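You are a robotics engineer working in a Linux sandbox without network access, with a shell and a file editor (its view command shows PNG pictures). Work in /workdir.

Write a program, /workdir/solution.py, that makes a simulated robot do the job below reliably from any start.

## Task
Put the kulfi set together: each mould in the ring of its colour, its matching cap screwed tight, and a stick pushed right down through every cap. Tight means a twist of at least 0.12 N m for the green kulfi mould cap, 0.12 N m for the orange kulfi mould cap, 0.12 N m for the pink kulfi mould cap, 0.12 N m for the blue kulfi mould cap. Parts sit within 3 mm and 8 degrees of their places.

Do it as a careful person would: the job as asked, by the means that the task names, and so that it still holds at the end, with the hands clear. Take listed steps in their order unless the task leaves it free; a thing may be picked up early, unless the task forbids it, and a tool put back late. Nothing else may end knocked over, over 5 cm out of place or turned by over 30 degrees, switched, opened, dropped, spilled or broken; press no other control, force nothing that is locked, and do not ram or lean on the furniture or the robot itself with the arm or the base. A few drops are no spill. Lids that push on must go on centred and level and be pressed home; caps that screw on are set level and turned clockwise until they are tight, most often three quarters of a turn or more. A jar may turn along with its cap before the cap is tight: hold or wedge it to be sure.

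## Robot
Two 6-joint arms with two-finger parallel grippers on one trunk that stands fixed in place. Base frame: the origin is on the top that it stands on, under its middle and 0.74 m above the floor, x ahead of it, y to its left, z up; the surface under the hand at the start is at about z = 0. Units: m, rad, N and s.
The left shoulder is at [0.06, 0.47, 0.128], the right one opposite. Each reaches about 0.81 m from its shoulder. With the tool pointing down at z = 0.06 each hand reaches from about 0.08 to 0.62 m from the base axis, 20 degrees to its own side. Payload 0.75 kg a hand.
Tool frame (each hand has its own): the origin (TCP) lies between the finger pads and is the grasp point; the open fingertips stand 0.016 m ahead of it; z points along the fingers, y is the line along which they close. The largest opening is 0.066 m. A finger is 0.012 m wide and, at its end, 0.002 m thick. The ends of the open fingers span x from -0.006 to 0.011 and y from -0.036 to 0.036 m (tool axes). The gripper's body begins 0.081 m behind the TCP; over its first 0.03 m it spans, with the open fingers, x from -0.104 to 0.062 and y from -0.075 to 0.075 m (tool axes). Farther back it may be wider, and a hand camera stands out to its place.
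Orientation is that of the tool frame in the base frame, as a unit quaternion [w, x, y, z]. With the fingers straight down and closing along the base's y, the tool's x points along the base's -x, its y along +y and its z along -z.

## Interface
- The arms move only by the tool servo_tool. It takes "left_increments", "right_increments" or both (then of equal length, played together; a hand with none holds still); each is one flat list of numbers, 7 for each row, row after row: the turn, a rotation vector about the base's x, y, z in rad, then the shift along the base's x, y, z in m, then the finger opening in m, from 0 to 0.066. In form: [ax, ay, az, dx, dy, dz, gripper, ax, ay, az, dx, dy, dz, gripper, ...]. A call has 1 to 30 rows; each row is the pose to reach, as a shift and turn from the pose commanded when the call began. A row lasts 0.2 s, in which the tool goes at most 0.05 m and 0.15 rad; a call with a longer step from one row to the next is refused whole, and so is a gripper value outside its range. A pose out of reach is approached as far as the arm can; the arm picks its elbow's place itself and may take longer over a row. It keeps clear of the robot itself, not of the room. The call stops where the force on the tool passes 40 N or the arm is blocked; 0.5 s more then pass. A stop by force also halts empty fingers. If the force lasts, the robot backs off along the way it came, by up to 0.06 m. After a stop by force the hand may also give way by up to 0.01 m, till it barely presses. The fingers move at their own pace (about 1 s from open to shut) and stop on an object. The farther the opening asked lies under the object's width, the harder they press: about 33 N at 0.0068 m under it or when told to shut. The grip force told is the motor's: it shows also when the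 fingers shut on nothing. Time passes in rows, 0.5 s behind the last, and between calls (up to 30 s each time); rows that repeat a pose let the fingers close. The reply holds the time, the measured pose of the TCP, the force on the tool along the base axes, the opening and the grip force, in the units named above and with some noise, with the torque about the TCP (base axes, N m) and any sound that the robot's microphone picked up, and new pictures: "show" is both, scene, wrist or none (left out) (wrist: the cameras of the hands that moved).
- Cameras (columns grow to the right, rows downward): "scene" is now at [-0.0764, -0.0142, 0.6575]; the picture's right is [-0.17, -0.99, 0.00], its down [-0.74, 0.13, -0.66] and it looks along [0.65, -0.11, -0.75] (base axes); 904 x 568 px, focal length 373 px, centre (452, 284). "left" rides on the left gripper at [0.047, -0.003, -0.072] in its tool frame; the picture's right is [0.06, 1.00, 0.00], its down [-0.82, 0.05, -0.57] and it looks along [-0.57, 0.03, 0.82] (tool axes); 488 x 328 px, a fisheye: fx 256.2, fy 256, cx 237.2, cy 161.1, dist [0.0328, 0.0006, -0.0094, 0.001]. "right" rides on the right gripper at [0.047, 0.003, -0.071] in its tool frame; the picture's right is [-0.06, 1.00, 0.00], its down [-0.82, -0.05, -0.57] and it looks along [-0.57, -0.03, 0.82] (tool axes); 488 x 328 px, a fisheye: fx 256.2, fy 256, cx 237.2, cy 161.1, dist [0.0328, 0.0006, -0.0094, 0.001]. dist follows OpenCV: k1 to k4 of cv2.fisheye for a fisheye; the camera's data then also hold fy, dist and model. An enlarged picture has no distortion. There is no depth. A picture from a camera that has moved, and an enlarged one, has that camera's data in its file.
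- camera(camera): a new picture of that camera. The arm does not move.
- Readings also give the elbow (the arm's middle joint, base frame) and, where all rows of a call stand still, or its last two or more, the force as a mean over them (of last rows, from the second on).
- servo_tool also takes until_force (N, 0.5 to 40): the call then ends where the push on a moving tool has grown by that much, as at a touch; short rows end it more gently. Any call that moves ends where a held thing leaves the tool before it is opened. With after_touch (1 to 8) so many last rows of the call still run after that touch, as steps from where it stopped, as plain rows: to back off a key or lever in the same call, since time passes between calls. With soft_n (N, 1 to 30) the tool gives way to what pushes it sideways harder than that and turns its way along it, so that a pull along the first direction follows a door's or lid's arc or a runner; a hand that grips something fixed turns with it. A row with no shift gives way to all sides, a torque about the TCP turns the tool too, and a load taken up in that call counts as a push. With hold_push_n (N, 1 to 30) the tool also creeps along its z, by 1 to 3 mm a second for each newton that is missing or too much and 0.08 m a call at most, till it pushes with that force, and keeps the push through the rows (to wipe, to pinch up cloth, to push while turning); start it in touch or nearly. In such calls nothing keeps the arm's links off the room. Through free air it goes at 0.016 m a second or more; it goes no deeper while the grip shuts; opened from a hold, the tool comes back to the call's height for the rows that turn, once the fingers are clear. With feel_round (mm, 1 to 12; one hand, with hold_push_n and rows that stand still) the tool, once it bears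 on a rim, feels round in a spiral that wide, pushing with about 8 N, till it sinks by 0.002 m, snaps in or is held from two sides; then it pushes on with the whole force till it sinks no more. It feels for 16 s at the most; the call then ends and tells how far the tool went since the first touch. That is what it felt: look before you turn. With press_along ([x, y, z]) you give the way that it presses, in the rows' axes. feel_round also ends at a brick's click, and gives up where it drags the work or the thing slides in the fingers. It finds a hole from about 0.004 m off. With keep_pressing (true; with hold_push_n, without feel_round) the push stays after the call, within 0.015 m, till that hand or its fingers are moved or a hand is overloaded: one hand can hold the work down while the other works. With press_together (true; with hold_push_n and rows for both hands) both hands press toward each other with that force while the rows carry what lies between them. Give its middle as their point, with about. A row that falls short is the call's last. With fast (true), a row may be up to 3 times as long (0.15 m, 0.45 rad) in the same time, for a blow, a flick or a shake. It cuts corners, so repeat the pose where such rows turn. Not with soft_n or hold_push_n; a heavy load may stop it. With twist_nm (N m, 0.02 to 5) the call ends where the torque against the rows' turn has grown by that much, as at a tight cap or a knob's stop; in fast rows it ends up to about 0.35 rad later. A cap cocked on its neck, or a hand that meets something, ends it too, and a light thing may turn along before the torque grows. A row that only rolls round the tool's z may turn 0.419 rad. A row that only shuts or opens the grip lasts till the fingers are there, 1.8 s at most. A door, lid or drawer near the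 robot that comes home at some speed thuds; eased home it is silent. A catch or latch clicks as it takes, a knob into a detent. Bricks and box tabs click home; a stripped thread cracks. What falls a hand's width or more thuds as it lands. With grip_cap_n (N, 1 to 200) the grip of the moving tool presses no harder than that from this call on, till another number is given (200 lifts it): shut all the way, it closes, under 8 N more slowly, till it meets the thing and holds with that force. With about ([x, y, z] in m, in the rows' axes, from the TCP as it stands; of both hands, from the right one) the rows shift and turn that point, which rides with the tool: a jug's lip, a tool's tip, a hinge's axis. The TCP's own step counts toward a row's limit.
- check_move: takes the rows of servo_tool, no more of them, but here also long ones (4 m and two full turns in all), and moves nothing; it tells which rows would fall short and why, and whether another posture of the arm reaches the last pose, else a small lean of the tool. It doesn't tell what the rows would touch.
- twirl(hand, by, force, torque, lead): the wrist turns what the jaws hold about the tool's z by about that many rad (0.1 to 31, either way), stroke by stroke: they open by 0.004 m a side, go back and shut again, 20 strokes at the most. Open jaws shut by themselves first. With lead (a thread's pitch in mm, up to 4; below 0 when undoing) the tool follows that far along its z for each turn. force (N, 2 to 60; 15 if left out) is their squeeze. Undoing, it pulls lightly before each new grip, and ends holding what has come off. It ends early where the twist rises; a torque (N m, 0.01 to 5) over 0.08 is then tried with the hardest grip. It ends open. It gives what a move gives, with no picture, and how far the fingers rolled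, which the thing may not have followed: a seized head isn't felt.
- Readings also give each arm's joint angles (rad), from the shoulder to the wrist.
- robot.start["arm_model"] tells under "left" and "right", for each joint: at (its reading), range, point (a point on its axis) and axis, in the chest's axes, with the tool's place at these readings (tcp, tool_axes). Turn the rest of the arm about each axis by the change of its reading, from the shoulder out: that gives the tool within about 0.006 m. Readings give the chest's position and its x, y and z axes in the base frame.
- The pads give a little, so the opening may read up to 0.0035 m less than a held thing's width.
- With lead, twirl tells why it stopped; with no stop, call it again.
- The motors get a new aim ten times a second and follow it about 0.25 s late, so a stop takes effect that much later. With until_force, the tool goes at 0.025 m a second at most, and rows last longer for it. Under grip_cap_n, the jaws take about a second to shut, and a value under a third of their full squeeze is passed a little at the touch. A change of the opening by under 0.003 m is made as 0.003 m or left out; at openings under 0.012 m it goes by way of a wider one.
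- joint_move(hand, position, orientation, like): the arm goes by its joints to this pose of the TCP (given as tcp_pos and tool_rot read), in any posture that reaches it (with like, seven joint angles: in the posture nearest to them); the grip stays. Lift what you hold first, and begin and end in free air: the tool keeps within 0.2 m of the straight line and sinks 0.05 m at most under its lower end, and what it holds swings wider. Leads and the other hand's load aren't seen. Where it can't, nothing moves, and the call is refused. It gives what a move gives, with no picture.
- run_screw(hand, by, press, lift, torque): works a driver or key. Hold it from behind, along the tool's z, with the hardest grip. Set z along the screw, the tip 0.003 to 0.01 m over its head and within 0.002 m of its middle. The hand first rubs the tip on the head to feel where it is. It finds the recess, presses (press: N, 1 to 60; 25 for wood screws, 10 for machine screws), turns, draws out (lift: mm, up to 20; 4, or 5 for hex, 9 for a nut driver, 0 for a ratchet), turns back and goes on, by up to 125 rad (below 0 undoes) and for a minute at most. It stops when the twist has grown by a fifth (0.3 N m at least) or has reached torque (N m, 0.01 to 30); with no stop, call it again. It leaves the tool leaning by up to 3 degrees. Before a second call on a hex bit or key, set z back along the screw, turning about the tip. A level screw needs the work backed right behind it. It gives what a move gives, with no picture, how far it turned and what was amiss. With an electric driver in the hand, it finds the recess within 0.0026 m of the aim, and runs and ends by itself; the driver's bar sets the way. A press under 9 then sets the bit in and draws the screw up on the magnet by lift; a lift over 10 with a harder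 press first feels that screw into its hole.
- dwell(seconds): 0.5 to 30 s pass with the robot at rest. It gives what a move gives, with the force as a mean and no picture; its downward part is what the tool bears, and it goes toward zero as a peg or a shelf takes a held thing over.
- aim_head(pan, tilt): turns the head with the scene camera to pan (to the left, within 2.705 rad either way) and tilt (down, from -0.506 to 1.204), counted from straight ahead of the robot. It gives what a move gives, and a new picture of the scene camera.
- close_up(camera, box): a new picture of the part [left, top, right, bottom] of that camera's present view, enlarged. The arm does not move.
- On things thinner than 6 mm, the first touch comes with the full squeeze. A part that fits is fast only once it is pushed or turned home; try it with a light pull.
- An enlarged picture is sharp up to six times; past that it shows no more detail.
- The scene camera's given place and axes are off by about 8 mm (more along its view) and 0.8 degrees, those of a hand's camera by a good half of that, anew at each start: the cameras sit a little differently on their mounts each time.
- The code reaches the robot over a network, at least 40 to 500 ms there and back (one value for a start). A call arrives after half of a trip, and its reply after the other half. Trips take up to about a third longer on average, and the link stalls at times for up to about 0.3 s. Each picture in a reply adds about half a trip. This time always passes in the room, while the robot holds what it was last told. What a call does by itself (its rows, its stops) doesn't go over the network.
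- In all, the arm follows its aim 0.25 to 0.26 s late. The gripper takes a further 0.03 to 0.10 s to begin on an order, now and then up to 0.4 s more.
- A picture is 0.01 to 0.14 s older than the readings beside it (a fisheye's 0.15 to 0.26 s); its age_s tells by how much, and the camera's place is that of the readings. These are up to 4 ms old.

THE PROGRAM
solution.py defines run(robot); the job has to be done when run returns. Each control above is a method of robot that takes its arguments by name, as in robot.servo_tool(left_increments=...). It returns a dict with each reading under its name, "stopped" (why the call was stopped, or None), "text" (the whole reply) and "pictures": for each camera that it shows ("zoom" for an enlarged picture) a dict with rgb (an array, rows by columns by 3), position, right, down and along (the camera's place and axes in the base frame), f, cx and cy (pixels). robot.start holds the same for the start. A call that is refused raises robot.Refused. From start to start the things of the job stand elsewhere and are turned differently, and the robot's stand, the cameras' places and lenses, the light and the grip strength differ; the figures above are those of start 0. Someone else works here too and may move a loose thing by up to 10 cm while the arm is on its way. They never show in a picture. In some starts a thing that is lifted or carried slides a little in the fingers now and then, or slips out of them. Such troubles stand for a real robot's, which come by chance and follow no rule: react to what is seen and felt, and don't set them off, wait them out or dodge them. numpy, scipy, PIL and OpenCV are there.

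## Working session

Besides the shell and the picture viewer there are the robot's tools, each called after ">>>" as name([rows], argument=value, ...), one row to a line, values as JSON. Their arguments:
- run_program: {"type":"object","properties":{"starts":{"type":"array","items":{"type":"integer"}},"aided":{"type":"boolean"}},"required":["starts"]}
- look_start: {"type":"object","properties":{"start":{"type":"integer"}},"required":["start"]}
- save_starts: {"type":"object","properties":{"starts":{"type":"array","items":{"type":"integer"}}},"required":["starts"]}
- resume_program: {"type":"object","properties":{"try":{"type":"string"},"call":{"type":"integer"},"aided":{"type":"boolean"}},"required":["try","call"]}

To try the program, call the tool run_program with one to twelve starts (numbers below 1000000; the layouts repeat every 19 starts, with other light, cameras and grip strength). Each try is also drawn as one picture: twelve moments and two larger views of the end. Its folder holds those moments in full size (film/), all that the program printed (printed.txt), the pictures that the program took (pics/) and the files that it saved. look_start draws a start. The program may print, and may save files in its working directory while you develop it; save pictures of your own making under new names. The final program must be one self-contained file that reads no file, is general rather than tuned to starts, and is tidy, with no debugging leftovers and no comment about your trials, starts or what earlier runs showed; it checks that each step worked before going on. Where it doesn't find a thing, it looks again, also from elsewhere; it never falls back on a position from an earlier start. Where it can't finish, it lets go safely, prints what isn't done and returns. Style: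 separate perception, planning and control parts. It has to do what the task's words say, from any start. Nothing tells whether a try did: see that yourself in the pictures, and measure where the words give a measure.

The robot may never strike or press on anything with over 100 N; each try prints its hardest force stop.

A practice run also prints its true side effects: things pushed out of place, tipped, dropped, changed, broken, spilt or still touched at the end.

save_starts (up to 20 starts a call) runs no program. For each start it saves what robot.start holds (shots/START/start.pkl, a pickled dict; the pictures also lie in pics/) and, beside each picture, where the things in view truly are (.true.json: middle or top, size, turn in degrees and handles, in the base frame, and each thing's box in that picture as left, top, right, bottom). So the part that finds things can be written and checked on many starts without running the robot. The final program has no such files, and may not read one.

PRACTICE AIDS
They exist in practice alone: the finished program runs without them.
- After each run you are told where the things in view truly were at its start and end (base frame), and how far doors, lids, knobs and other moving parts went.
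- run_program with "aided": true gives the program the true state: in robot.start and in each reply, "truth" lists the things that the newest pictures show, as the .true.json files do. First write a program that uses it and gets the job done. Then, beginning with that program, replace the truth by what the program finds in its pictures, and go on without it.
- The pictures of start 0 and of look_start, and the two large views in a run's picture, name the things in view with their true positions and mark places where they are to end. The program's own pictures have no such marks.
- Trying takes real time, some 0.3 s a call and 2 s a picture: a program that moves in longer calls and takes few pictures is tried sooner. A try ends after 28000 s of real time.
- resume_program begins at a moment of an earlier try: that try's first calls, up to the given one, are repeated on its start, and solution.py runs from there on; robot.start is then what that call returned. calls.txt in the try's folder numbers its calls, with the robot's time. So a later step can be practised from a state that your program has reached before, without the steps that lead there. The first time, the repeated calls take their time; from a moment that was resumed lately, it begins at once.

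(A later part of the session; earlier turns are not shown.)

```bash
cd /workdir; cat src/10_* src/20_*
```

```text
import copy
import itertools
import math
from collections import Counter, namedtuple

import cv2
import numpy as np
from scipy.ndimage import map_coordinates
from scipy.optimize import least_squares
from scipy.spatial.transform import Rotation

# ======================================================================================
# Geometry and the measures of the set (metres, radians, newtons)
# ======================================================================================

X, Y, UP = np.eye(3)
LEVEL = X + Y
KINDS, COLOURS = ("mould", "cap", "stick"), ("green", "orange", "pink", "blue")
HUES = {"green": 112, "orange": 25, "pink": 333, "blue": 218, "wood": 36}


def turn(vector):
    return Rotation.from_rotvec(vector).as_matrix()


def turn_vector(matrix):
    return Rotation.from_matrix(matrix).as_rotvec()


def unit(v):
    return v / (np.linalg.norm(v, axis=-1, keepdims=True) + 1e-12)


def length(v):
    return float(np.linalg.norm(v))


def angle(a, b):
    return math.acos(np.clip(unit(a) @ unit(b), -1, 1))


def swing(a, b):
    """The shortest turn that takes direction a to direction b."""
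    normal = np.cross(unit(a), unit(b))
    if length(normal) < 1e-6:
        normal = np.cross(a, Y if abs(unit(a)[1]) < 0.9 else X)
    return turn(unit(normal) * angle(a, b))


class Pose:
    """A place p and an orientation R."""

    def __init__(self, p=(0, 0, 0), R=np.eye(3)):
        self.p, self.R = np.array(p, float), np.array(R, float)

    def __matmul__(self, other):
        if isinstance(other, Pose):
            return Pose(self.p + self.R @ other.p, self.R @ other.R)
        return np.asarray(other) @ self.R.T + self.p

    def __add__(self, shift):
        return Pose(self.p + shift, self.R)

    @property
    def axis(self):
        return self.R[:, 2]

    def inverse(self):
        return Pose(-self.R.T @ self.p, self.R.T)

    def nudged(self, step):
        """Shifted by step[:3] and turned about its own origin by step[3:]."""
        return Pose(self.p + step[:3], turn(step[3:]) @ self.R)

    def step_to(self, other):
        return np.r_[other.p - self.p, turn_vector(other.R @ self.R.T)]


def yawed(yaw, pitch=0.0, roll=0.0):
    """A turn about z, then about the new y, then about the new z."""
    (a, b), (c, d), (e, f) = ((math.cos(t), math.sin(t)) for t in (yaw, pitch, roll))
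    return np.array([[a * c * e - b * f, -a * c * f - b * e, a * d],
                     [b * c * e + a * f, a * e - b * c * f, b * d],
                     [-d * e, d * f, c]])


def along(point, axis):
    """The pose at a point whose z lies along the axis and whose y is level."""
    return Pose(point, yawed(math.atan2(axis[1], axis[0]), angle(axis, UP)))


# A solid of revolution is a list of cone pieces (radius, height, radius, height) along its z.
# Each part's origin is at its lower end, and its z points up, as it sits in the finished set.
MOULD = [(0.0098, 0, 0.0189, 0.058), (0.0235, 0.058, 0.0235, 0.0608), (0.0213, 0.0608, 0.0213, 0.0917),
         (0.0219, 0.0917, 0.0219, 0.102)]
CAP = [(0.0257, 0, 0.0257, 0.0135), (0.0257, 0.0135, 0.025, 0.0142), (0.0071, 0.0142, 0.0071, 0.0205)]
STICK_LENGTH = 0.145
STICK = [(0.003, 0, 0.003, STICK_LENGTH)]
SOLIDS = {"mould": MOULD, "cap": CAP, "stick": STICK}
BULK = {"mould": 0.059, "cap": 0.008, "stick": 0.0725}
HOME_HEIGHT = {"mould": 0.010, "cap": 0.101, "stick": 0.013}
STICK_DEPTH = 0.1085
CAP_THREAD, CAP_TOP, BOSS_TOP, BOSS_HOLE, MOUTH, MOUTH_HOLE = 0.006, 0.0142, 0.0205, 0.005, 0.102, 0.0203
RING, RING_HOLE = [(0.0325, 0, 0.0325, 0)], [(0.0247, 0, 0.0247, 0)]
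STAND_TOP, STAND_GYRATION, RING_PITCH, RING_SLACK, STICK_TOP = 0.068, 0.11, 0.08, 0.012, 0.151
LEAFLET_WIDTH, LEAFLET_HEIGHT, LEAFLET_FOOT = 0.42, 0.265, 0.0965
TABLE = np.array([[-0.1, -0.66], [0.75, 0.62]])


def ring_offset(colour):
    return X * RING_PITCH * (COLOURS.index(colour) - 1.5)


def resting_poses(kind):
    """The ways in which a part can rest on the table, the usual one first."""
    if kind == "cap":
        return [Pose(), Pose(UP * 0.0205, yawed(0, math.pi))]
    height, slope = {"mould": (0.0235, 0.1), "stick": (0.003, 0)}[kind]
    lying = [Pose(UP * height, yawed(yaw, math.pi / 2 - slope)) @ Pose(-UP * BULK[kind])
             for yaw in np.arange(12) * math.pi / 6]
    return lying if kind == "stick" else [Pose(UP * 0.102, yawed(0, math.pi))] + lying


def on_table(points):
    return np.all((points[..., :2] > TABLE[0]) & (points[..., :2] < TABLE[1]), axis=-1)


class Setback(Exception):
    """A step did not go as planned; the message says what was seen or felt."""


class Thing:
    """A mould, a cap or a stick."""

    def __init__(self, kind, colour, pose, solid=None):
        self.kind, self.colour, self.pose, self.solid = kind, colour, pose, solid or SOLIDS[kind]
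        self.tight = False

    def __str__(self):
        return self.kind if self.kind == "stick" else f"{self.colour} {self.kind}"

    @property
    def middle(self):
        return self.pose @ (UP * BULK[self.kind])

    @property
    def lying(self):
        return abs(self.pose.axis[2]) < 0.6

    def at(self, pose):
        return Thing(self.kind, self.colour, pose, self.solid)

    def serves(self, kind, colour):
        """Whether this is such a part for the ring of that colour; any stick will do."""
        return self.kind == kind and self.colour in (colour, "wood")

# ======================================================================================
# Perception: cameras, outlines and model fits
# ======================================================================================


def squared_up(axes):
    u, _, vt = np.linalg.svd(np.array(axes).T)
    return u @ vt


def stated_pose(picture):
    return Pose(picture["position"], squared_up([picture["right"], picture["down"], picture["along"]]))


class View:
    """A white-balanced picture together with the model of the camera that took it."""

    def __init__(self, picture, pose, cast=1.0):
        self.pose = pose
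        self.rgb = cv2.GaussianBlur((picture["rgb"] / 255.0 / cast).astype(np.float32), (0, 0), 0.7)
        self.hsv = cv2.cvtColor(self.rgb, cv2.COLOR_RGB2HSV)
        self.size = np.array(self.rgb.shape[1::-1])
        self.focal = np.array([picture["f"], picture.get("fy", picture["f"])])
        self.centre = np.array([picture["cx"], picture["cy"]]) - 0.5
        self.fisheye = np.array(picture["dist"]) if picture.get("model") == "fisheye" else None
        self._edges = {}

    def _bend(self, t):
        return t * (1 + sum(k * t ** (2 * i + 2) for i, k in enumerate(self.fisheye)))

    def project(self, points):
        c = self.pose.inverse() @ points
        if self.fisheye is None:
            flat = c[..., :2] / np.maximum(c[..., 2:], 1e-3)
        else:
            off_axis = np.arctan2(np.linalg.norm(c[..., :2], axis=-1, keepdims=True), c[..., 2:])
            flat = unit(c[..., :2]) * self._bend(np.minimum(off_axis, 1.5))
        return flat * self.focal + self.centre

    def rays(self, pixels):
        flat = (np.asarray(pixels, float) - self.centre) / self.focal
        if self.fisheye is None:
            rays = np.concatenate([flat, np.ones_like(flat[..., :1])], -1)
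        else:
            t = radius = np.linalg.norm(flat, axis=-1, keepdims=True)
            for _ in range(6):
                t = t - (self._bend(t) - radius)
            rays = np.concatenate([unit(flat) * np.sin(t), np.cos(t)], -1)
        return unit(rays) @ self.pose.R.T

    def on_level(self, pixels, z):
        """Where the rays through these pixels meet the level z (far away if they don't)."""
        rays = self.rays(pixels)
        return self.pose.p + rays * (z - self.pose.p[2]) / np.minimum(rays[..., 2:], -1e-3)

    def shows(self, points, margin=0):
        pixels = self.project(points)
        return np.all((pixels >= margin) & (pixels <= self.size - 1 - margin), axis=-1)

    def box_around(self, points):
        """The part of the picture to enlarge so as to see these points."""
        pixels = np.clip(self.project(points), 0, self.size)
        shape = self.size if self.fisheye is None else np.full(2, self.size[1])
        size = shape * np.clip(((np.ptp(pixels, axis=0) + 12) / shape).max(), 0.2, 1)
        corner = np.clip((pixels.min(0) + pixels.max(0) - size) / 2, 0, self.size - size)
        return [int(v) for v in (*corner, *(corner + size))]

    def mask(self, colour):
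        hue, saturation, value = np.moveaxis(self.hsv, -1, 0)
        off = np.abs((hue - HUES[colour] + 180) % 360 - 180)
        spread, least, most = {"green": (35, 0.25, 1), "orange": (16, 0.56, 1), "pink": (20, 0.27, 1),
                               "blue": (20, 0.33, 1), "wood": (9, 0.24, 0.6)}[colour]
        chosen = (off < spread) & (saturation > least) & (saturation <= most) & (saturation * value > 0.07)
        return cv2.morphologyEx(chosen.astype(np.uint8), cv2.MORPH_OPEN, np.ones((2, 2), np.uint8))

    def edges(self, colour):
        """Rays through the borders of a colour's patches, and the outward normals there."""
        if colour not in self._edges:
            self._edges[colour] = self._find_edges(colour)
        return self._edges[colour]

    def _find_edges(self, colour):
        pixels, normals = [np.zeros((0, 2))], [np.zeros((0, 2))]
        for contour in cv2.findContours(self.mask(colour), cv2.RETR_LIST, cv2.CHAIN_APPROX_NONE)[0]:
            line = contour[:, 0].astype(float)
            if len(line) >= 16:
                tangent = unit(np.roll(line, -3, 0) - np.roll(line, 3, 0))
                pixels.append(line)
                normals.append(tangent[:, ::-1] * [-1, 1])
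        pixels, normals = np.concatenate(pixels), np.concatenate(normals)
        inside = np.all((pixels > 3) & (pixels < self.size - 4), axis=1)
        pixels, normals = pixels[inside][:30000], normals[inside][:30000]
        if len(pixels):
            pixels = self._sharpen(colour, pixels, normals)
        rays = self.rays(pixels)
        return rays, unit(self.rays(pixels + normals) - rays)

    def _sharpen(self, colour, pixels, normals):
        """Move edge pixels to where the colour's strength falls fastest."""
        pure = cv2.cvtColor(np.float32([[[HUES[colour], 1, 1]]]), cv2.COLOR_HSV2RGB)[0, 0]
        strength = self.rgb @ (pure - pure.mean())
        steps = np.arange(-3, 4.5, 0.5)
        probes = (pixels[:, None] + normals[:, None] * steps[:, None]).astype(np.float32)
        profile = cv2.remap(strength, probes[..., 0], probes[..., 1], cv2.INTER_LINEAR)
        fall = np.maximum(-np.diff(profile, axis=1), 0)
        weight = np.maximum(fall - 0.5 * fall.max(1, keepdims=True), 0) + 1e-9
        return pixels + normals * (weight @ (steps[1:] - 0.25) / weight.sum(1))[:, None]

    def silhouette(self, solid, pose):
        picture = np.zeros(self.size[::-1], np.uint8)
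        for piece in solid:
            pixels = np.clip(self.project(pose @ rim_points([piece])), -2000, 3000)
            cv2.fillConvexPoly(picture, cv2.convexHull(np.int32(pixels * 8)), 1, shift=3)
        return picture


def rim_points(solid, count=24):
    a = np.linspace(0, 2 * math.pi, count, endpoint=False)
    circle = np.stack([np.cos(a), np.sin(a), 0 * a], -1)
    return np.concatenate([circle * r + UP * h for r, h in np.reshape(solid, (-1, 2))])


def outline_gap(eye, rays, solid, pose):
    """How far rays pass outside a solid's outline, with the outline's normal and point there."""
    axis, index = pose.axis, np.arange(len(rays))
    cos = rays @ axis
    upward = unit(axis - cos[:, None] * rays + 1e-9)
    sideways = np.cross(rays, upward)
    sideways *= np.where(sideways @ (eye - pose.p) < 0, -1, 1)[:, None]
    u, v, sin, cos = (a[:, None] for a in (sideways @ (eye - pose.p), upward @ (eye - pose.p), upward @ axis, cos))
    gaps, normals, points = [], [], []
    for r0, h0, r1, h1 in solid:
        bearing = np.zeros(len(rays))
        for span in math.pi / 2 / 6.0 ** np.arange(4):
            tried = bearing[:, None] + span * np.linspace(-1, 1, 13)
            nu, nv = np.cos(tried), np.sin(tried)
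            width = np.hypot(nu, cos * nv)
            gap = u * nu + v * nv - np.maximum(h0 * sin * nv + r0 * width, h1 * sin * nv + r1 * width)
            bearing = tried[index, gap.argmax(1)]
        normal = sideways * np.cos(bearing)[:, None] + upward * np.sin(bearing)[:, None]
        radial, tangent = unit(normal - np.outer(normal @ axis, axis)), np.cross(rays, normal)
        first, edge = pose.p + h0 * axis + r0 * radial, (h1 - h0) * axis + (r1 - r0) * radial
        share = ((eye - first) * tangent).sum(1) / ((edge * tangent).sum(1) + 1e-12)
        gaps.append(gap.max(1))
        normals.append(normal)
        points.append(first + np.clip(share, 0, 1)[:, None] * edge)
    nearest = np.argmin(gaps, 0)
    return tuple(np.array(a)[nearest, index] for a in (gaps, normals, points))


class Part:
    """A solid of one colour within a rigid model; a hole has the colour outside it."""

    def __init__(self, colour, solid, place=Pose(), hole=False):
        self.colour, self.solid, self.place, self.sign = colour, solid, place, -1 if hole else 1

    def misfit(self, view, rays, outward, pose):
        gap, normal, point = outline_gap(view.pose.p, rays, self.solid, pose @ self.place)
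        facing = self.sign * (normal * outward).sum(1) > 0.6
        return np.where(facing, gap, 1.0), normal, point


class Fit:
    """Fits a rigid model of coloured parts to the colour edges in one or more views.

    `loose` gives the spread of the guess in shift and turn along `axes`; `gate` how far from
    the guessed outline an edge may lie. `support` is the matched length of outline.
    """

    def __init__(self, views, parts, guess, loose, gate, axes=np.eye(3)):
        self.pose, self.support, self.information = guess, 0.0, np.zeros((6, 6))
        sets = [s for view in views for part in parts for s in self._nearby(view, part, gate)]
        if not sets:
            return
        fine = max(0.0003, min(pixel for *_, pixel, _ in sets))
        both = np.kron(np.eye(2), axes)
        prior = both / np.square(loose) @ both.T
        for scale in np.r_[np.geomspace(max(gate, fine), fine, 9), fine, fine, fine]:
            information, pull, self.support = np.zeros((6, 6)), np.zeros(6), 0.0
            for view, part, rays, outward, pixel, stride in sets:
                gap, normal, point = part.misfit(view, rays, outward, self.pose)
                width = 2 * max(scale, pixel)
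                weight = np.maximum(1 - (gap / width) ** 2, 0) ** 2
                self.support += (np.abs(gap) < width / 2).sum() * pixel * stride
                slope = np.c_[normal, np.cross(point - self.pose.p, normal)]
                weighted = slope.T * weight * min(1.0, pixel * stride / 0.002) / (width / 4) ** 2
                information += weighted @ slope
                pull += weighted @ gap
            step = np.linalg.solve(information + prior, pull + prior @ self.pose.step_to(guess))
            self.pose, self.information = self.pose.nudged(step), information

    def _nearby(self, view, part, gate):
        rays, outward = view.edges(part.colour)
        rims = self.pose @ part.place @ rim_points(part.solid, 4)
        middle = rims.mean(0)
        miss = np.linalg.norm(np.cross(rays, middle - view.pose.p), axis=1)
        near = np.flatnonzero(miss < np.linalg.norm(rims - middle, axis=1).max() + 2 * gate)
        stride = 1 + len(near) // 400
        near = near[::stride]
        if len(near) > 5:
            yield view, part, rays[near], outward[near], length(middle - view.pose.p) / view.focal[0], stride


def spread(shift, height, tilt, spin=1e-3):
    return np.array([shift, shift, height, tilt, tilt, spin])


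def stand_parts(origin=0.0):
    places = {colour: Pose(ring_offset(colour) - origin) for colour in COLOURS}
    return [Part(c, solid, places[c], solid is RING_HOLE) for c in COLOURS for solid in (RING, RING_HOLE)]


def colour_cast(picture):
    """The tint that a camera gives to the grey of the table and the white of the stand."""
    pixels = picture["rgb"][::3, ::3].reshape(-1, 3) + 1.0
    level = pixels.mean(1)
    pixels = pixels[(level > 0.6 * np.median(level)) & (pixels.max(1) < 245)]
    return np.median(pixels / pixels.mean(1, keepdims=True), 0)
```

```bash
cd /workdir; cat src/30_* src/35_*
```

```text
# ======================================================================================
# Perception: finding the things
# ======================================================================================


def sample(view, image, points, order=0):
    """The picture's values at these points of the room (nan outside it)."""
    return map_coordinates(image, np.moveaxis(view.project(points), -1, 0)[::-1], float, order, cval=np.nan)


def level_grid(xs, ys):
    return np.stack(np.meshgrid(xs, ys, [0.0]), -1).reshape(-1, 1, 3)


def patches(view, mask, level, least, most):
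    """The connected patches over the table whose area (m^2, at that level) is in range."""
    count, labels, stats, middles = cv2.connectedComponentsWithStats(mask)
    for i in range(1, count):
        point = view.on_level(middles[i], level)
        area = stats[i, cv2.CC_STAT_AREA] * (length(point - view.pose.p) / view.focal[0]) ** 2
        if least < area < most and on_table(point):
            yield middles[i], labels == i


def find_stand(view):
    """The middle of the stand's top, with x along its rings, or None."""
    masks = {c: view.mask(c) for c in COLOURS}
    spots = [(c, view.on_level(middle, STAND_TOP)) for c in COLOURS
             for middle, _ in patches(view, masks[c], STAND_TOP, 4e-4, 8e-3)]
    paint, margin = rim_points([(0.0286, 0, 0.0286, 0)], 12), rim_points([(0.039, 0, 0.039, 0)], 12)
    ranked = []
    for (c0, p0), (c1, p1) in itertools.combinations(spots, 2):
        pitch = ring_offset(c1)[0] - ring_offset(c0)[0]
        if c0 != c1 and abs(length(p1 - p0) - pitch) < 0.02:
            R = yawed(math.atan2(p1[1] - p0[1], p1[0] - p0[0]))
            guess = Pose((p0 + p1 - R @ (ring_offset(c0) + ring_offset(c1))) / 2, R)
            score = sum(np.nansum(sample(view, masks[c], guess @ (paint + ring_offset(c))))
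                        - np.nansum(sample(view, masks[c], guess @ (margin + ring_offset(c)))) for c in COLOURS)
            ranked.append((score, guess))
    ranked.sort(key=lambda entry: -entry[0])
    fits = [Fit([view], stand_parts(), guess, spread(0.02, 0.004, 0.01, 0.1), 0.015) for _, guess in ranked[:3]]
    best = max(fits, key=lambda fit: fit.support, default=None)
    return best.pose if best and best.support > 0.3 else None


def hidden(view, colour):
    """Where the robot or a thing of another colour is in the way."""
    dark = view.hsv[..., 2] < 0.45 * np.median(view.hsv[::8, ::8, 2])
    return (dark | (view.hsv[..., 1] > 0.3)) & (view.mask(colour) == 0)


def likeness(view, thing, patch):
    """How well a thing's silhouette matches a patch; what other things hide counts for little."""
    silhouette = view.silhouette(thing.solid, thing.pose) > 0
    missing = silhouette & ~patch
    excused = 0.6 * np.count_nonzero(missing & hidden(view, thing.colour))
    return np.count_nonzero(patch & silhouette) / (np.count_nonzero(patch | silhouette) - excused)


def refit(views, thing, loose, gate, pivot=None, axes=np.eye(3)):
    """The thing as it is seen near where it is expected, and the length of outline matched."""
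    pivot = Pose(UP * (BULK[thing.kind] if pivot is None else pivot))
    fit = Fit(views, [Part(thing.colour, thing.solid, pivot.inverse())], thing.pose @ pivot, loose, gate, axes)
    return thing.at(fit.pose @ pivot.inverse()), fit.support


def confirm(views, thing, loose, gate, pivot=None, axes=np.eye(3)):
    """The pose in which a thing is seen near where it is expected, or None if it isn't there."""
    seen, support = refit(views, thing, loose, gate, pivot, axes)
    view = views[0]
    silhouette = view.silhouette(seen.solid, seen.pose) > 0
    shown = np.count_nonzero(silhouette & (view.mask(thing.colour) > 0))
    visible = np.count_nonzero(silhouette & ~hidden(view, thing.colour))
    return seen.pose if support > 0.025 and shown > 0.7 * visible else None


def confirm_ring(view, stand, colour):
    """How far from its expected place a ring of the stand is seen, or None if it isn't there."""
    guess = stand @ Pose(ring_offset(colour))
    fit = Fit([view], stand_parts(ring_offset(colour)), guess, spread(0.01, 0.002, 1e-4, 0.01), 0.008)
    paint = fit.pose @ rim_points([(0.0286, 0, 0.0286, 0)], 24)
    shown, covered = (np.nansum(sample(view, image, paint)) for image in (view.mask(colour), hidden(view, colour) * 1))
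    return fit.pose.p - guess.p if fit.support > 0.07 and shown > 0.8 * (view.shows(paint).sum() - covered) else None


def find_opening(view, guess, radius, within=0.004):
    """The middle of a level, round opening near a guess (a lit rim round a hollow), or None."""
    steps = np.arange(-within, within, 0.0002)
    middles, circle = guess + level_grid(steps, steps), rim_points([(1, 0, 1, 0)])[:24]
    brightness, scores = view.rgb.mean(2), []
    for size in radius + np.array([-0.0004, 0, 0.0004]):
        rim, hollow = (sample(view, brightness, middles + circle * (size + way * 0.0007), 1) for way in (1, -1))
        scores.append(np.nansum(np.tanh(2 * (rim - hollow) / (rim + hollow + 0.02)), axis=1) / len(circle))
    scores = np.max(scores, 0)
    return middles[scores.argmax(), 0] if scores.max() > 0.22 else None


def find_stick_ends(view, stick):
    """The pose of a held stick from where its two ends are seen, or None.

    The hand's camera looks almost along the stick, so its sides alone say little about its tip.
    """
    eye, radius, span = view.pose.p, STICK[0][0], STICK_LENGTH
    first = unit(stick.pose.p - eye)
    second = unit(stick.pose.axis - (stick.pose.axis @ first) * first)
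    reach = angle(first, stick.pose @ (UP * span) - eye)
    angles = np.arange(-0.12, reach + 0.25, 0.0005)
    rays = np.outer(np.cos(angles), first) + np.outer(np.sin(angles), second)
    colours = np.stack([sample(view, view.rgb[..., k], eye + rays, 1) for k in range(3)], -1) + 0.004
    tints = colours / colours.sum(1, keepdims=True)
    off = np.linalg.norm(tints - np.nanmedian(tints[(angles > 0.15 * reach) & (angles < 0.6 * reach)], 0), axis=1)
    evidence = np.cumsum(np.nan_to_num(np.maximum(0.095 - off, -0.05), nan=-0.05))
    last = np.argmax(evidence - np.minimum.accumulate(evidence))
    ends = []
    for index, inward, guess in ((evidence[:last + 1].argmin(), 1, 0), (last, -1, span)):
        sight = stick.pose @ (UP * guess) - eye
        bearing = angles[index] + inward * radius * abs(unit(sight) @ stick.pose.axis) / length(sight)
        ends.append(first * math.cos(bearing) + second * math.sin(bearing))
    across = np.cross(np.cross(first, second), stick.pose.axis)
    top = ends[1] * ((stick.pose.p - eye) @ across) / (ends[1] @ across)
    aside = length(np.cross(top, ends[0]))
    tip = ends[0] * (top @ ends[0] + math.sqrt(max(span ** 2 - aside ** 2, 0)))
    pose = Pose(eye + tip, swing(stick.pose.axis, top - tip) @ stick.pose.R)
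    return pose if length(pose.p - stick.pose.p) < 0.025 else None


def resting_spread(thing):
    """How a thing that rests on the table may differ from a guess."""
    if thing.lying:
        return spread(0.015, 0.001, 0.04, 0.3)
    return spread(0.006 if thing.kind == "stick" else 0.015, 0.001, 0.004)


def unexplained(view, colour, known):
    """The mask of a colour, less the silhouettes of the known things."""
    mask = view.mask(colour)
    for thing in known:
        if thing.colour == colour:
            mask = mask & (1 - cv2.dilate(view.silhouette(thing.solid, thing.pose), np.ones((5, 5), np.uint8)))
    return mask


def find_loose(view, colour, known):
    """The mould and the cap of a colour, if they rest on the table."""
    found = {}
    for middle, patch in patches(view, unexplained(view, colour, known), 0.02, 6e-4, 8e-3):
        readings = []
        for kind in ("mould", "cap"):
            rests = [Thing(kind, colour, pose) for pose in resting_poses(kind)]
            usual, *others = [r.at(r.pose + (view.on_level(middle, r.middle[2]) - r.middle)) for r in rests]
            for guess in [usual] + sorted(others, key=lambda other: -likeness(view, other, patch))[:2]:
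                thing = refit([view], guess, resting_spread(guess), 0.012)[0]
                readings.append((likeness(view, thing, patch) - 0.04 * (guess is not usual), thing))
        score, thing = max(readings, key=lambda entry: entry[0])
        if score > max(0.62, found.get(thing.kind, (0,))[0]):
            found[thing.kind] = score, thing
    return [thing for _, thing in found.values()]


def long_axis(points):
    """The pose of the smallest rectangle round points on the table, x along it, and its sides."""
    corners = cv2.boxPoints(cv2.minAreaRect(np.float32(points[:, :2])))
    short, long = sorted(np.diff(corners[:3], axis=0), key=length)
    return Pose([*corners.mean(0), 0], yawed(math.atan2(long[1], long[0]))), length(long), length(short)


def find_block(view):
    """The middle of the footprint of the brown block that holds the sticks, or None."""
    hue, saturation, _ = np.moveaxis(view.hsv, -1, 0)
    brown = ((np.abs(hue - 22) < 9) & (saturation > 0.33) & (saturation < 0.66)).astype(np.uint8)
    brown = cv2.morphologyEx(brown, cv2.MORPH_OPEN, np.ones((3, 3), np.uint8))
    brown = cv2.morphologyEx(brown, cv2.MORPH_CLOSE, np.ones((7, 7), np.uint8))
    for middle, patch in sorted(patches(view, brown, 0.02, 0.003, 0.02), key=lambda entry: -entry[1].sum()):
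        filled = cv2.fillConvexPoly(0 * brown, cv2.convexHull(cv2.findNonZero(patch.astype(np.uint8))), 1)
        steps = np.arange(-0.11, 0.11, 0.002)
        feet = view.on_level(middle, 0.02) * LEVEL + level_grid(steps, steps)
        feet = feet[np.all(sample(view, filled, feet + np.outer([0.002, 0.034], UP)) == 1, axis=1), 0]
        if len(feet) > 500:
            return long_axis(feet)[0]
    return None


def find_standing_sticks(view, block):
    """The sticks that stand in the block."""
    wood = cv2.dilate(view.mask("wood"), np.ones((3, 3), np.uint8))
    feet = block @ level_grid(np.arange(-0.08, 0.08, 0.002), np.arange(-0.024, 0.025, 0.002))

    def share(heights):
        return np.nan_to_num(sample(view, wood, feet + np.outer(heights, UP))).mean(1)

    score = share(np.linspace(0.04, 0.147, 24)) + 0.5 * share(np.linspace(0.135, 0.149, 6))
    score -= 0.7 * share(np.linspace(0.155, 0.17, 6)) + 0.2 * share(np.linspace(0.015, 0.03, 6))
    sticks = []
    while score.max() > 0.95 and len(sticks) < len(COLOURS):
        foot = feet[score.argmax(), 0]
        guess = Pose(foot + UP * (STICK_TOP - STICK_LENGTH))
        fit = Fit([view], [Part("wood", STICK)], guess, spread(0.005, 0.0005, 0.02), 0.004)
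        sticks.append(Thing("stick", "wood", fit.pose))
        sight = unit((foot - view.pose.p) * LEVEL)
        score[np.abs(np.cross(sight, feet[:, 0] - foot)[:, 2]) < 0.012] = 0
    return sticks


def find_lying_sticks(view, known):
    """The sticks that lie on the table."""
    sticks = []
    for _, patch in patches(view, unexplained(view, "wood", known), 0.003, 2.5e-4, 2e-3):
        place, long, short = long_axis(view.on_level(np.argwhere(patch)[:, ::-1], 0.003))
        if 0.6 * STICK_LENGTH < long < 1.15 * STICK_LENGTH and short < 0.014:
            sticks.append(Thing("stick", "wood", place @ resting_poses("stick")[0]))
    return sticks


def find_stick_top(view, hole):
    """How far above the hole of a cap the wood of a stick reaches."""
    heights, side = np.arange(0.008, STICK_LENGTH, 0.001), unit(np.cross(UP, hole - view.pose.p))
    fan = hole + heights[:, None, None] * (UP + np.outer(np.linspace(-0.09, 0.09, 7), side))
    wood = np.nan_to_num(sample(view, view.mask("wood"), fan)).max(1)
    return heights[np.cumsum(wood - 0.5).argmax()]


def find_stack(view, colour, mould, cap):
    """For each kind of part that a ring holds, how far off its home it is seen; None if unclear.

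    `mould` and `cap` are the home poses at that ring.
    """
    mouth, hole = mould @ (UP * MOUTH), cap @ (UP * BOSS_TOP)
    if np.nanmean(sample(view, view.mask(colour), mouth + rim_points([(0.012, 0, 0.016, 0)]))) < 0.6:
        return {}
    stick = find_stick_top(view, hole)
    if stick > 0.025:
        return {"mould": 0, "cap": 0, "stick": stick - 0.003 - (STICK_LENGTH - STICK_DEPTH)}
    seen = find_opening(view, mouth, MOUTH_HOLE, 0.009)
    if seen is not None:
        return {"mould": length(seen - mouth)}
    seen = find_opening(view, hole, BOSS_HOLE, 0.009)
    return None if seen is None else {"mould": 0, "cap": length(seen - hole)}


def find_leaflet(view, stand):
    """The middle of the leaflet's footprint, with x pointing away from its reader."""
    light = cv2.blur(view.rgb.min(2), (3, 3))
    corners = stand @ (np.array(list(itertools.product((-0.18, 0.18), (-0.06, 0.06), (-STAND_TOP, 0)))))
    cv2.fillConvexPoly(light, cv2.convexHull(np.int32(view.project(corners))), float("nan"))
    slope = np.array([LEAFLET_FOOT, 0, LEAFLET_HEIGHT])
    foot = np.outer(np.linspace(-0.48, 0.48, 20) * LEAFLET_WIDTH, Y) - X * LEAFLET_FOOT
    side = np.outer(np.linspace(0.03, 0.8, 10), slope) - X * LEAFLET_FOOT
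    inner, outer = ([foot + slope * 0.03 * s] + [side + Y * k * (LEAFLET_WIDTH / 2 - 0.008 * s) for k in (-1, 1)]
                    for s in (1, -1))
    grid = level_grid(np.arange(0.3, 0.8, 0.008), np.arange(-0.4, 0.4, 0.008))
    best = (-np.inf, None)
    for yaw in np.radians(np.arange(-30, 31, 3)):
        inside, outside = (sample(view, light, grid + np.concatenate(p) @ yawed(yaw).T) for p in (inner, outer))
        score = np.nansum(np.clip((inside - outside) / (inside + outside + 1e-6), -0.2, 0.2), axis=1)
        if score.max() > best[0]:
            best = score.max(), Pose(grid[score.argmax(), 0], yawed(yaw))
    return best[1] if best[0] > 2.5 else None


def find_fingertips(views):
    """Pixels of the outer corners of the two open fingertips, from views of one hand's camera.

    The fingers are what stays dark while the background changes.
    """
    value = cv2.resize(np.max([v.hsv[..., 2] for v in views], 0), None, fx=4, fy=4, interpolation=cv2.INTER_CUBIC)
    height, width = value.shape
    corners = []
    for side, left in ((-1, 0), (1, width // 2)):
        half = value[:, left:left + width // 2]
        dark, light = np.percentile(half[height // 6:2 * height // 3], [12, 50])
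        _, labels, stats, _ = cv2.connectedComponentsWithStats((half < dark + 0.4 * (light - dark)).astype(np.uint8))
        rows, columns = np.nonzero(labels == 1 + stats[1:, cv2.CC_STAT_AREA].argmax())
        forward = -side * 0.5 * columns - 0.87 * rows
        tip = forward > forward.max() - 2
        corners.append((np.array([columns[tip].mean() + left, rows[tip].mean()]) + 0.5) / 4 - 0.5)
    return np.array(corners)


class Sighting:
    """The stand as one camera saw it; `joints` are the readings of that camera's arm."""

    def __init__(self, camera, view, fit, joints=None):
        self.camera, self.joints, self.stand = camera, joints, view.pose.inverse() @ fit.pose
        covariance = np.linalg.inv(fit.information + np.eye(6) * 100) + np.diag(np.repeat([0.0003, 0.002], 3) ** 2)
        self.weight = np.linalg.inv(np.linalg.cholesky(covariance))


def calibrate(sightings, stand, scene_camera, hands):
    """Joint offsets and camera mounts that make all sightings agree on one level stand.

    `hands` gives for each arm its kinematics, its camera's stated mount and the rays (in the
    camera's axes) to its fingertips. Returns the stand, the correction of the scene camera
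    and, for each arm, its joint offsets and its camera's mount.
    """
    def unpack(x):
        arms = {name: (x[9 + 12 * i:15 + 12 * i], mount.nudged(x[15 + 12 * i:21 + 12 * i]))
                for i, (name, (_, mount, _)) in enumerate(hands.items())}
        return stand.nudged(np.r_[x[:2], 0, 0, 0, x[2]]), Pose().nudged(x[3:9]), arms

    def residuals(x):
        level_stand, scene_mount, arms = unpack(x)
        out = [x / usual]
        for seen in sightings:
            if seen.camera == "scene":
                eye = scene_camera @ scene_mount
            else:
                offsets, mount = arms[seen.camera]
                eye = hands[seen.camera][0].pose(seen.joints + offsets) @ mount
            out.append(seen.weight @ level_stand.step_to(eye @ seen.stand))
        for name, (_, _, rays) in hands.items():
            out.append(np.cross(arms[name][1].inverse() @ FINGER_CORNERS, rays).ravel() / 0.0003)
        return np.concatenate(out)

    joint_usual = [0.02, 0.008, 0.008, 0.05, 0.025, 0.04]
    usual = np.r_[0.1, 0.1, 0.3, [0.008] * 3, [0.01] * 3, np.tile(joint_usual + [0.005] * 3 + [0.005] * 3, len(hands))]
    rough = least_squares(residuals, 0 * usual, x_scale=usual)
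    return unpack(least_squares(residuals, rough.x, x_scale=usual, loss="cauchy", f_scale=3).x)
```

```bash
cd /workdir; cat src/40_* src/60_*
```

```text
# ======================================================================================
# Planning: the arms and the room
# ======================================================================================

OPEN = 0.066
SHOULDER = np.eye(6)[1]
FINGERTIP = 0.016
FINGER_CORNERS = np.array([[0.0075, -0.0336, FINGERTIP], [0.0075, 0.0336, FINGERTIP]])


class Kinematics:
    """One arm's waist, shoulder, elbow, forearm roll, wrist pitch and wrist roll."""

    UPPER_ARM, CROOK, FOREARM, HAND = math.hypot(0.0595, 0.3), math.atan2(0.0595, 0.3), 0.3, 0.2
    LOW = np.array([-2.9, -1.7, 0.48, -2.8, 0.2, -2.86])
    HIGH = np.array([2.9, 1.17, 2.95, 2.8, 2.08, 2.86])

    def __init__(self, side):
        self.side, self.shoulder = side, np.array([0.06, 0.47 * side, 0.128])

    def links(self, q):
        """The elbow, the wrist and the pose of the tool."""
        elbow = self.shoulder + yawed(q[0], q[1] + self.CROOK)[:, 2] * self.UPPER_ARM
        forearm = yawed(q[0], q[1] + q[2])
        wrist = elbow + forearm[:, 2] * self.FOREARM
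        R = forearm @ yawed(*q[3:])
        return elbow, wrist, Pose(wrist + R[:, 2] * self.HAND, R)

    def pose(self, q):
        return self.links(q)[2]

    def joints(self, pose):
        wrist = pose.p - pose.axis * self.HAND - self.shoulder
        a, b = self.UPPER_ARM, self.FOREARM
        bend = math.acos(np.clip((wrist @ wrist - a * a - b * b) / (2 * a * b), -1, 1))
        waist = math.atan2(wrist[1], wrist[0])
        upper = angle(wrist, UP) - math.atan2(b * math.sin(bend), a + b * math.cos(bend))
        M = yawed(waist, upper + bend).T @ pose.R
        return np.array([waist, upper - self.CROOK, bend + self.CROOK, math.atan2(M[1, 2], M[0, 2]),
                         angle(M[:, 2], UP), math.atan2(M[2, 1], -M[2, 0])])

    def solve(self, pose):
        """The joints for a pose, or None if it isn't comfortably within reach."""
        q = self.joints(pose)
        return q if np.all((q >= self.LOW) & (q <= self.HIGH)) else None

    def distance(self, point):
        return length((point - self.shoulder) * LEVEL)

    def outward(self, point):
        return unit((point - self.shoulder) * LEVEL)

    def facing(self, point, lean=0.0, roll=0.0):
        """The tool at a point, pointing down and leaning away from the shoulder."""
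        heading = self.outward(point)
        return Pose(point, yawed(math.atan2(heading[1], heading[0]), math.pi - lean, roll))

    def leaned(self, pose, pivot):
        """The pose, leaned outward about a point no more than it takes to reach it."""
        sideways = np.cross(self.outward(pivot), UP)
        for lean in np.radians(np.arange(0, 40, 0.5)):
            R = turn(sideways * lean)
            tilted = Pose(pivot + R @ (pose.p - pivot), R @ pose.R)
            q = self.joints(tilted)
            if q[2] >= self.LOW[2] and q[4] <= self.HIGH[4]:
                return tilted
        raise Setback("a place is out of reach")

    def jacobian(self, q, point):
        """How a point that rides with the tool moves with each joint."""
        return np.stack([(self.pose(q + 1e-5 * d) @ point - self.pose(q) @ point) / 1e-5 for d in np.eye(6)], 1)

    def rest(self):
        return self.joints(self.facing(np.array([0.29, 0.43 * self.side, 0.3]), 0.2))


# Bodies are rows of balls: x, y, z and radius.
HAND_BODY = np.array([(x, y, -0.094, 0.02) for x in (-0.016, 0.016) for y in (-0.058, -0.03, 0, 0.03, 0.058)]
                     + [(0.047, 0, -0.082, 0.019), (-0.06, 0, -0.115, 0.025), (-0.092, 0, -0.112, 0.03),
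                        (-0.095, 0, -0.135, 0.03), (0, 0, -0.135, 0.042), (0, 0, -0.19, 0.04)])


def finger_balls(opening):
    return np.array([(0.0025 + sx * (0.004 + 0.13 * s), sy * (opening / 2 + 0.002 + 0.25 * s),
                      FINGERTIP - 0.003 - s, 0.003 + 0.25 * s)
                     for s in (0, 0.008, 0.018, 0.03, 0.045, 0.062) for sx in (-1, 1) for sy in (-1, 1)])


def solid_balls(solid):
    return np.array([(0, 0, h0 + (h1 - h0) * f, r0 + (r1 - r0) * f) for r0, h0, r1, h1 in solid
                     for f in np.linspace(0, 1, 2 + int((h1 - h0) / 0.015))])


def placed(pose, balls):
    return np.c_[pose @ balls[:, :3], balls[:, 3]]


def hand_balls(opening, load=None):
    """The hand in tool axes; `load` is a Thing whose pose is given in those axes."""
    carried = [placed(load.pose, solid_balls(load.solid))] if load else []
    return np.concatenate([HAND_BODY, finger_balls(opening)] + carried)


def lowest(balls):
    return (balls[:, 2] - balls[:, 3]).min()


def arm_balls(kinematics, q, hand):
    elbow, wrist, tool = kinematics.links(q)
    return np.concatenate([placed(tool, hand), np.c_[np.linspace(wrist, elbow, 6)[1:], np.full(5, 0.04)]])


def separation(a, b):
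    return (np.linalg.norm(a[:, None, :3] - b[None, :, :3], axis=-1) - a[:, None, 3] - b[None, :, 3]).min()


class Obstacles:
    """Boxes with rounded upright edges, each as (pose, half sizes, rounding)."""

    def __init__(self, shapes):
        self.p = np.array([pose.p for pose, _, _ in shapes])
        self.R = np.array([pose.R for pose, _, _ in shapes])
        self.half = np.array([half for _, half, _ in shapes])[:, None]
        self.rounding = np.array([rounding for _, _, rounding in shapes])[:, None]

    def clearance(self, balls):
        out = np.abs((balls[None, :, :3] - self.p[:, None]) @ self.R) - self.half
        aside = np.linalg.norm(np.maximum(out[..., :2], 0), axis=-1) - self.rounding
        apart = np.hypot(np.maximum(aside, 0), np.maximum(out[..., 2], 0))
        return (apart + np.minimum(np.maximum(aside, out[..., 2]), 0) - balls[:, 3]).min()


def pillar(pose, radius, bottom, top):
    return pose @ Pose(UP * (bottom + top) / 2), (0, 0, (top - bottom) / 2), radius


class World:
    """What is known of the table: the stand, the leaflet, the stick block and the parts.

    `fitted` holds the parts that were put into the set, by kind and ring; `done` names those
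    of them that were checked to be home.
    """

    def __init__(self):
        self.stand = self.origin = self.leaflet = self.block = None
        self.loose, self.fitted, self.done = [], {}, set()

    def ring(self, colour):
        return self.stand @ ring_offset(colour)

    def home(self, kind, colour):
        """The pose of a part in the finished set."""
        return Pose(self.ring(colour) + UP * (HOME_HEIGHT[kind] - STAND_TOP))

    def move_stand(self, pose):
        """Note where the stand is now; what is fitted in it has gone along."""
        if not self.origin or length(pose.p - self.stand.p) > 0.05:
            self.origin = pose
        for thing in self.fitted.values():
            thing.pose = pose @ self.stand.inverse() @ thing.pose
        self.stand = pose

    def is_mirage(self, eye, thing):
        """Whether what looks like a part is a drawing on the leaflet or a bit of the stick block."""
        if self.leaflet:
            x, y, z = np.abs(self.leaflet.inverse() @ np.linspace(thing.middle, eye, 200)).T
            if np.any((y < LEAFLET_WIDTH / 2) & (x / LEAFLET_FOOT + z / LEAFLET_HEIGHT < 1)):
                return True
        on_block = self.block and np.all(np.abs(self.block.inverse() @ thing.middle)[:2] < (0.085, 0.035))
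        return bool(on_block) and thing.kind != "stick"

    def add(self, thing):
        """Note a loose part, unless it is known already or all of its kind are accounted for."""
        alike = [other for other in [*self.loose, *self.fitted.values()] if other.serves(thing.kind, thing.colour)]
        known = any(length(other.middle - thing.middle) < 0.02 for other in alike)
        if not known and len(alike) < (len(COLOURS) if thing.kind == "stick" else 1):
            self.loose.append(thing)

    def note_stack(self, colour, kinds):
        """Note which parts a ring holds."""
        for kind in KINDS:
            if kind in kinds:
                self.fitted.setdefault((kind, colour), Thing(kind, "wood" if kind == "stick" else colour, self.home(kind, colour)))
            else:
                self.fitted.pop((kind, colour), None)
                self.done.discard((kind, colour))

    def without(self, thing):
        rest = copy.copy(self)
        rest.loose = [other for other in self.loose if other is not thing]
        return rest

    def obstacles(self, without=(), stand=True, table=False, balls=()):
        shapes = [pillar(Pose(), 0.055, 0, 0.06), pillar(Pose(-X * 0.01), 0.035, 0, 0.7),
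                  (Pose([0.3, 0.75, 0.5]), (1, 0.1, 1), 0)]
        shapes += [pillar(Pose(ball[:3]), ball[3], -ball[3], ball[3]) for ball in balls]
        for side in (-1, 1):
            base = Pose([0.06, 0.47 * side, 0])
            shapes += [pillar(base, 0.11, 0, 0.015), pillar(base, 0.075, 0, 0.17)]
        if table:
            shapes.append((Pose(-UP), (2, 2, 1), 0))
        if stand and self.stand:
            shapes += [(self.stand + -UP * STAND_TOP / 2, (0.167, 0.042, STAND_TOP / 2), 0),
                       (self.stand + -UP * (STAND_TOP - 0.003), (0.176, 0.056, 0.003), 0)]
        if self.leaflet:
            slope = np.array([LEAFLET_FOOT, 0, LEAFLET_HEIGHT])
            for way in (0, math.pi):
                face = self.leaflet @ Pose(R=yawed(way)) @ along(slope / 2 - X * LEAFLET_FOOT, slope)
                shapes.append((face, (0.015, LEAFLET_WIDTH / 2 + 0.005, length(slope) / 2), 0))
        if self.block:
            shapes.append((self.block + UP * 0.018, (0.077, 0.027, 0.018), 0))
        for thing in [*self.loose, *self.fitted.values()]:
            if thing not in without:
                shapes += [pillar(thing.pose, max(r0, r1), h0, h1) for r0, h0, r1, h1 in thing.solid]
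        return Obstacles(shapes)


def plan_route(kinematics, obstacles, start, goal, hand):
    """Joint waypoints from start to goal that rise over whatever is in the way."""
    ends = [(kinematics.pose(q).p, obstacles.clearance(arm_balls(kinematics, q, hand))) for q in (start, goal)]

    def slack(q):
        here = kinematics.pose(q).p
        needed = min([0.04] + [clear - 0.004 + 0.25 * length(here - end) for end, clear in ends])
        return obstacles.clearance(arm_balls(kinematics, q, hand)) - needed

    def raised(q, height):
        tool = kinematics.pose(q)
        rise = max(height - lowest(placed(tool, hand)), 0)
        return q - SHOULDER * min(rise / kinematics.distance(tool.p), 0.7)

    best = (-np.inf, None)
    for height in (0, 0.16, 0.2, 0.25, 0.31, 0.37):
        corners = [start, raised(start, height), raised(goal, height), goal]
        worst = min(slack(q) for a, b in zip(corners, corners[1:])
                    for q in np.linspace(a, b, 2 + int(np.abs(b - a) @ [20, 20, 12, 8, 8, 5])))
        best = max(best, (worst, corners[1:]), key=lambda entry: entry[0])
        if worst >= 0:
            break
    return best[1]


# ======================================================================================
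# Control: the arms and the cameras
# ======================================================================================


class Stopped(Setback):
    """A move ended early; the message is the robot's reason."""


class Arm:
    """One arm, driven in joint space with its calibration and its friction allowed for.

    The motors' aim has to lead the joints by their sag plus their friction in the direction of
    motion. So the aim is kept track of, and the lead that each way takes is learnt while moving.
    """

    SAG = np.array([0, -0.011, -0.011, 0, -0.002, 0])
    FRICTION = np.array([0.004, 0.011, 0.013, 0.004, 0.0035, 0.006])
    STIFFNESS = np.array([43, 220, 165, 10, 37, 10])

    def __init__(self, rig, name):
        self.rig, self.name = rig, name
        self.kinematics = Kinematics(1 if name == "left" else -1)
        self.signs = np.array([-1, 1, 1, -1, 1, -1]) if name == "left" else np.ones(6)
        self.offsets, self.friction = np.zeros(6), {1: self.FRICTION.copy(), -1: self.FRICTION.copy()}
        start = rig.reply
        model = start["arm_model"][name]
        tool = Pose(np.add(model["tcp"], start["chest position"]), squared_up(model["tool_axes"]))
        self.mount = tool.inverse() @ stated_pose(start["pictures"][name])
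        self.opening, self.load = OPEN, None
        self.take_readings(start)
        self.aim = self.kinematics.joints(self.reading) + self.SAG

    def take_readings(self, reply):
        self.encoders = np.delete(reply[self.name + "_joint angles"], 2) * self.signs
        self.reading = Pose(reply[self.name + "_tcp_pos"], self.kinematics.pose(self.encoders).R)
        self.gap = reply[self.name + "_finger_gap"]
        self.force = np.array(reply[self.name + "_force"])
        self.torque = np.array(reply[self.name + "_wrist_torque"])

    @property
    def pose(self):
        """Where the tool truly is."""
        fk = self.kinematics.pose
        return fk(self.encoders + self.offsets) @ fk(self.encoders).inverse() @ self.reading

    @property
    def joints(self):
        return self.encoders + self.offsets

    @property
    def balls(self):
        return hand_balls(self.gap, self.load)

    @property
    def carried(self):
        """The held part where it is in the room."""
        return self.load.at(self.pose @ self.load.pose)

    def grips(self, thing):
        return self.opening == 0 and abs(self.gap - HANDLING[thing.kind].width) < min(0.006, 0.7 * HANDLING[thing.kind].width)

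    def aim_along(self, aims, pace=1.0, **options):
        """Send the motors' aim through these joint readings, at a share of full speed."""
        fk, rows, last = self.kinematics.pose, [], self.aim
        for aim in aims:
            probes = [fk(q) for q in np.linspace(last, aim, 9)]
            steps = np.array([a.step_to(b) for a, b in zip(probes, probes[1:])]).reshape(-1, 2, 3)
            count = 8 * (np.linalg.norm(steps, axis=2) / (0.042, 0.135)).max() / pace
            rows += list(np.linspace(last, aim, 2 + int(count))[1:])
            last = aim
        for first in range(0, len(rows), 30):
            origin, flat = fk(self.aim), []
            for self.aim in rows[first:first + 30]:
                step = origin.step_to(fk(self.aim))
                flat += [*step[3:], *step[:3], self.opening]
            reply = self.rig.call("servo_tool", **{self.name + "_increments": [float(v) for v in flat]}, **options)
            if reply["stopped"] or "out of reach" in reply["text"]:
                self.aim = self.kinematics.joints(self.reading)
                raise Stopped(reply["stopped"] or f"the {self.name} arm fell short")

    def glide(self, waypoints, pace=1.0, most=1.2):
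        """Move through joint waypoints; the lead is at most so many times the friction."""
        start = last = self.joints
        lead, aims = self.aim + self.offsets - last, []
        for q in waypoints:
            way = np.sign(q - last) * (np.abs(q - last) > 0.0008)
            friction = np.where(way > 0, self.friction[1], self.friction[-1])
            kept = np.clip(way * (lead - self.SAG), 0.8 * friction, most * friction)
            lead, last = np.where(way == 0, lead, self.SAG + way * kept), q
            aims.append(q - self.offsets + lead)
        self.aim_along(aims, pace)
        lag = np.clip(way * (self.aim + self.offsets - self.joints - self.SAG), 0.3 * self.FRICTION, 2.2 * self.FRICTION)
        for sign, friction in self.friction.items():
            friction += 0.5 * (lag - friction) * (way == sign) * (sign * (self.joints - start) > 0.005)

    def fix_aim(self):
        """Name the motors' aim outright, since shifts and stops let it drift (in free air only)."""
        aim = self.kinematics.pose(self.aim)
        x, y, z, w = Rotation.from_matrix(aim.R).as_quat()
        self.rig.call("joint_move", hand=self.name, position=aim.p.tolist(), orientation=[w, x, y, z],
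                      like=np.insert(self.aim * self.signs, 2, 0).tolist())

    def travel(self, goal, obstacles):
        """Go to a joint goal over the obstacles, slowing down at the end."""
        *corners, before, _ = [self.joints] + plan_route(self.kinematics, obstacles, self.joints, goal, self.balls)
        if np.allclose(before, goal):
            before = corners.pop()
        reach = max(np.abs(goal - before).max(), 0.12)
        self.glide(corners[1:] + [before] + [goal + (before - goal) * left / reach for left in (0.1, 0.04, 0.01, 0)])
        self.fix_aim()

    def line(self, goal, step=0.012):
        """Move the tool along a straight line."""
        start = self.pose
        way = start.step_to(goal)
        count = 2 + int(max(length(way[:3]) / step, length(way[3:]) / 0.08))
        shares = np.r_[np.arange(1, count) / count, 1 - 0.3 / count, 1]
        self.glide([self.kinematics.joints(start.nudged(way * share)) for share in shares])

    def settle(self, goal, tolerance=0.0015, tries=4):
        for _ in range(tries):
            error = self.pose.step_to(goal)
            if length(error[:3]) < tolerance and length(error[3:]) < 8 * tolerance:
                break
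            self.glide([self.kinematics.joints(goal)], most=2.5)
        return length(self.pose.p - goal.p)

    def nudge(self, lead, pace=1.0):
        """Aim so far ahead of where the joints are; those without a lead are held by their friction."""
        self.aim_along([self.encoders + self.SAG + lead], pace)

    def trim(self, point, target, tolerance=0.0008, tries=10):
        """Bring a point that rides with the tool over a target, by the wrist alone."""
        boost = np.zeros(2)
        for _ in range(tries):
            error, before = (target - self.pose @ point)[:2], self.joints
            if length(error) < tolerance:
                break
            step = np.clip(np.linalg.solve(self.kinematics.jacobian(before, point)[:2, 3:5], error), -0.03, 0.03)
            way = np.sign(step) * (np.abs(step) > 0.0015)
            self.nudge(np.r_[0, 0, 0, step + way * (0.002 + boost), 0])
            boost = (boost + 0.0015) * (way * (self.joints - before)[3:5] < 0.001) * np.abs(way)
        return length((target - self.pose @ point)[:2])

    def sink(self, distance):
        """Lower (or raise) the tool by the shoulder alone, which keeps it from straying sideways."""
        way = 1 if distance > 0 else -1
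        self.nudge(SHOULDER * (distance / self.kinematics.distance(self.pose.p) + way * self.friction[way][1]))

    def press(self, force):
        """Press straight down on what the tool touches, till the force reads about so much."""
        lever, push = self.kinematics.jacobian(self.joints, np.zeros(3))[2], 0.6 * force
        for _ in range(3):
            self.nudge(SHOULDER * self.friction[1] * (force > 0) - push * lever / self.STIFFNESS, 0.3)
            if force < 20 or abs(self.force[2] - force) < 2:
                break
            push += np.clip(0.8 * (force - self.force[2]), -6, 6)

    def retreat(self, shift):
        """Move away by a shift, leaning where that is out of reach otherwise."""
        goal = self.pose + shift
        self.line(goal if self.kinematics.solve(goal) is not None else self.kinematics.leaned(goal, goal.p))

    def roll(self, to, pace=1.0, **options):
        self.aim_along([np.r_[self.aim[:5], to - self.offsets[5]]], pace, **options)

    def grip(self, opening, force=None):
        if opening != self.opening or force:
            self.opening = opening
            self.aim_along([self.aim] * 2, **({"grip_cap_n": force} if force else {}))


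class Rig:
    """The robot's two arms and three cameras."""

    def __init__(self, robot):
        self.robot, self.reply = robot, robot.start
        self.arms = {name: Arm(self, name) for name in ("left", "right")}
        self.lenses = dict(robot.start["pictures"])
        self.casts = {name: colour_cast(picture) for name, picture in self.lenses.items()}
        self.scene_mount, self.head = Pose(), None

    def call(self, name, **arguments):
        try:
            reply = getattr(self.robot, name)(**arguments)
        except self.robot.Refused as refusal:
            raise Setback(f"{name} was refused: {refusal}") from None
        if "left_tcp_pos" in reply:
            for arm in self.arms.values():
                arm.take_readings(reply)
        return reply

    def other(self, arm):
        return self.arms["left" if arm.name == "right" else "right"]

    def aim_head(self, pan, tilt):
        if (pan, tilt) != self.head:
            self.head, self.lenses["scene"] = (pan, tilt), self.call("aim_head", pan=pan, tilt=tilt)["pictures"]["scene"]

    def camera_pose(self, camera):
        if camera == "scene":
            return stated_pose(self.lenses[camera]) @ self.scene_mount
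        return self.arms[camera].pose @ self.arms[camera].mount

    def look(self, camera, points=None):
        """A new view; with points, one that is enlarged to just take them in."""
        if camera != "scene":
            self.call("dwell", seconds=0.5)
        if points is None:
            picture = self.call("camera", camera=camera)["pictures"][camera]
        else:
            box = View(self.lenses[camera], self.camera_pose(camera)).box_around(points)
            picture = self.call("close_up", camera=camera, box=box)["pictures"]["zoom"]
        return View(picture, self.camera_pose(camera), self.casts[camera])
```

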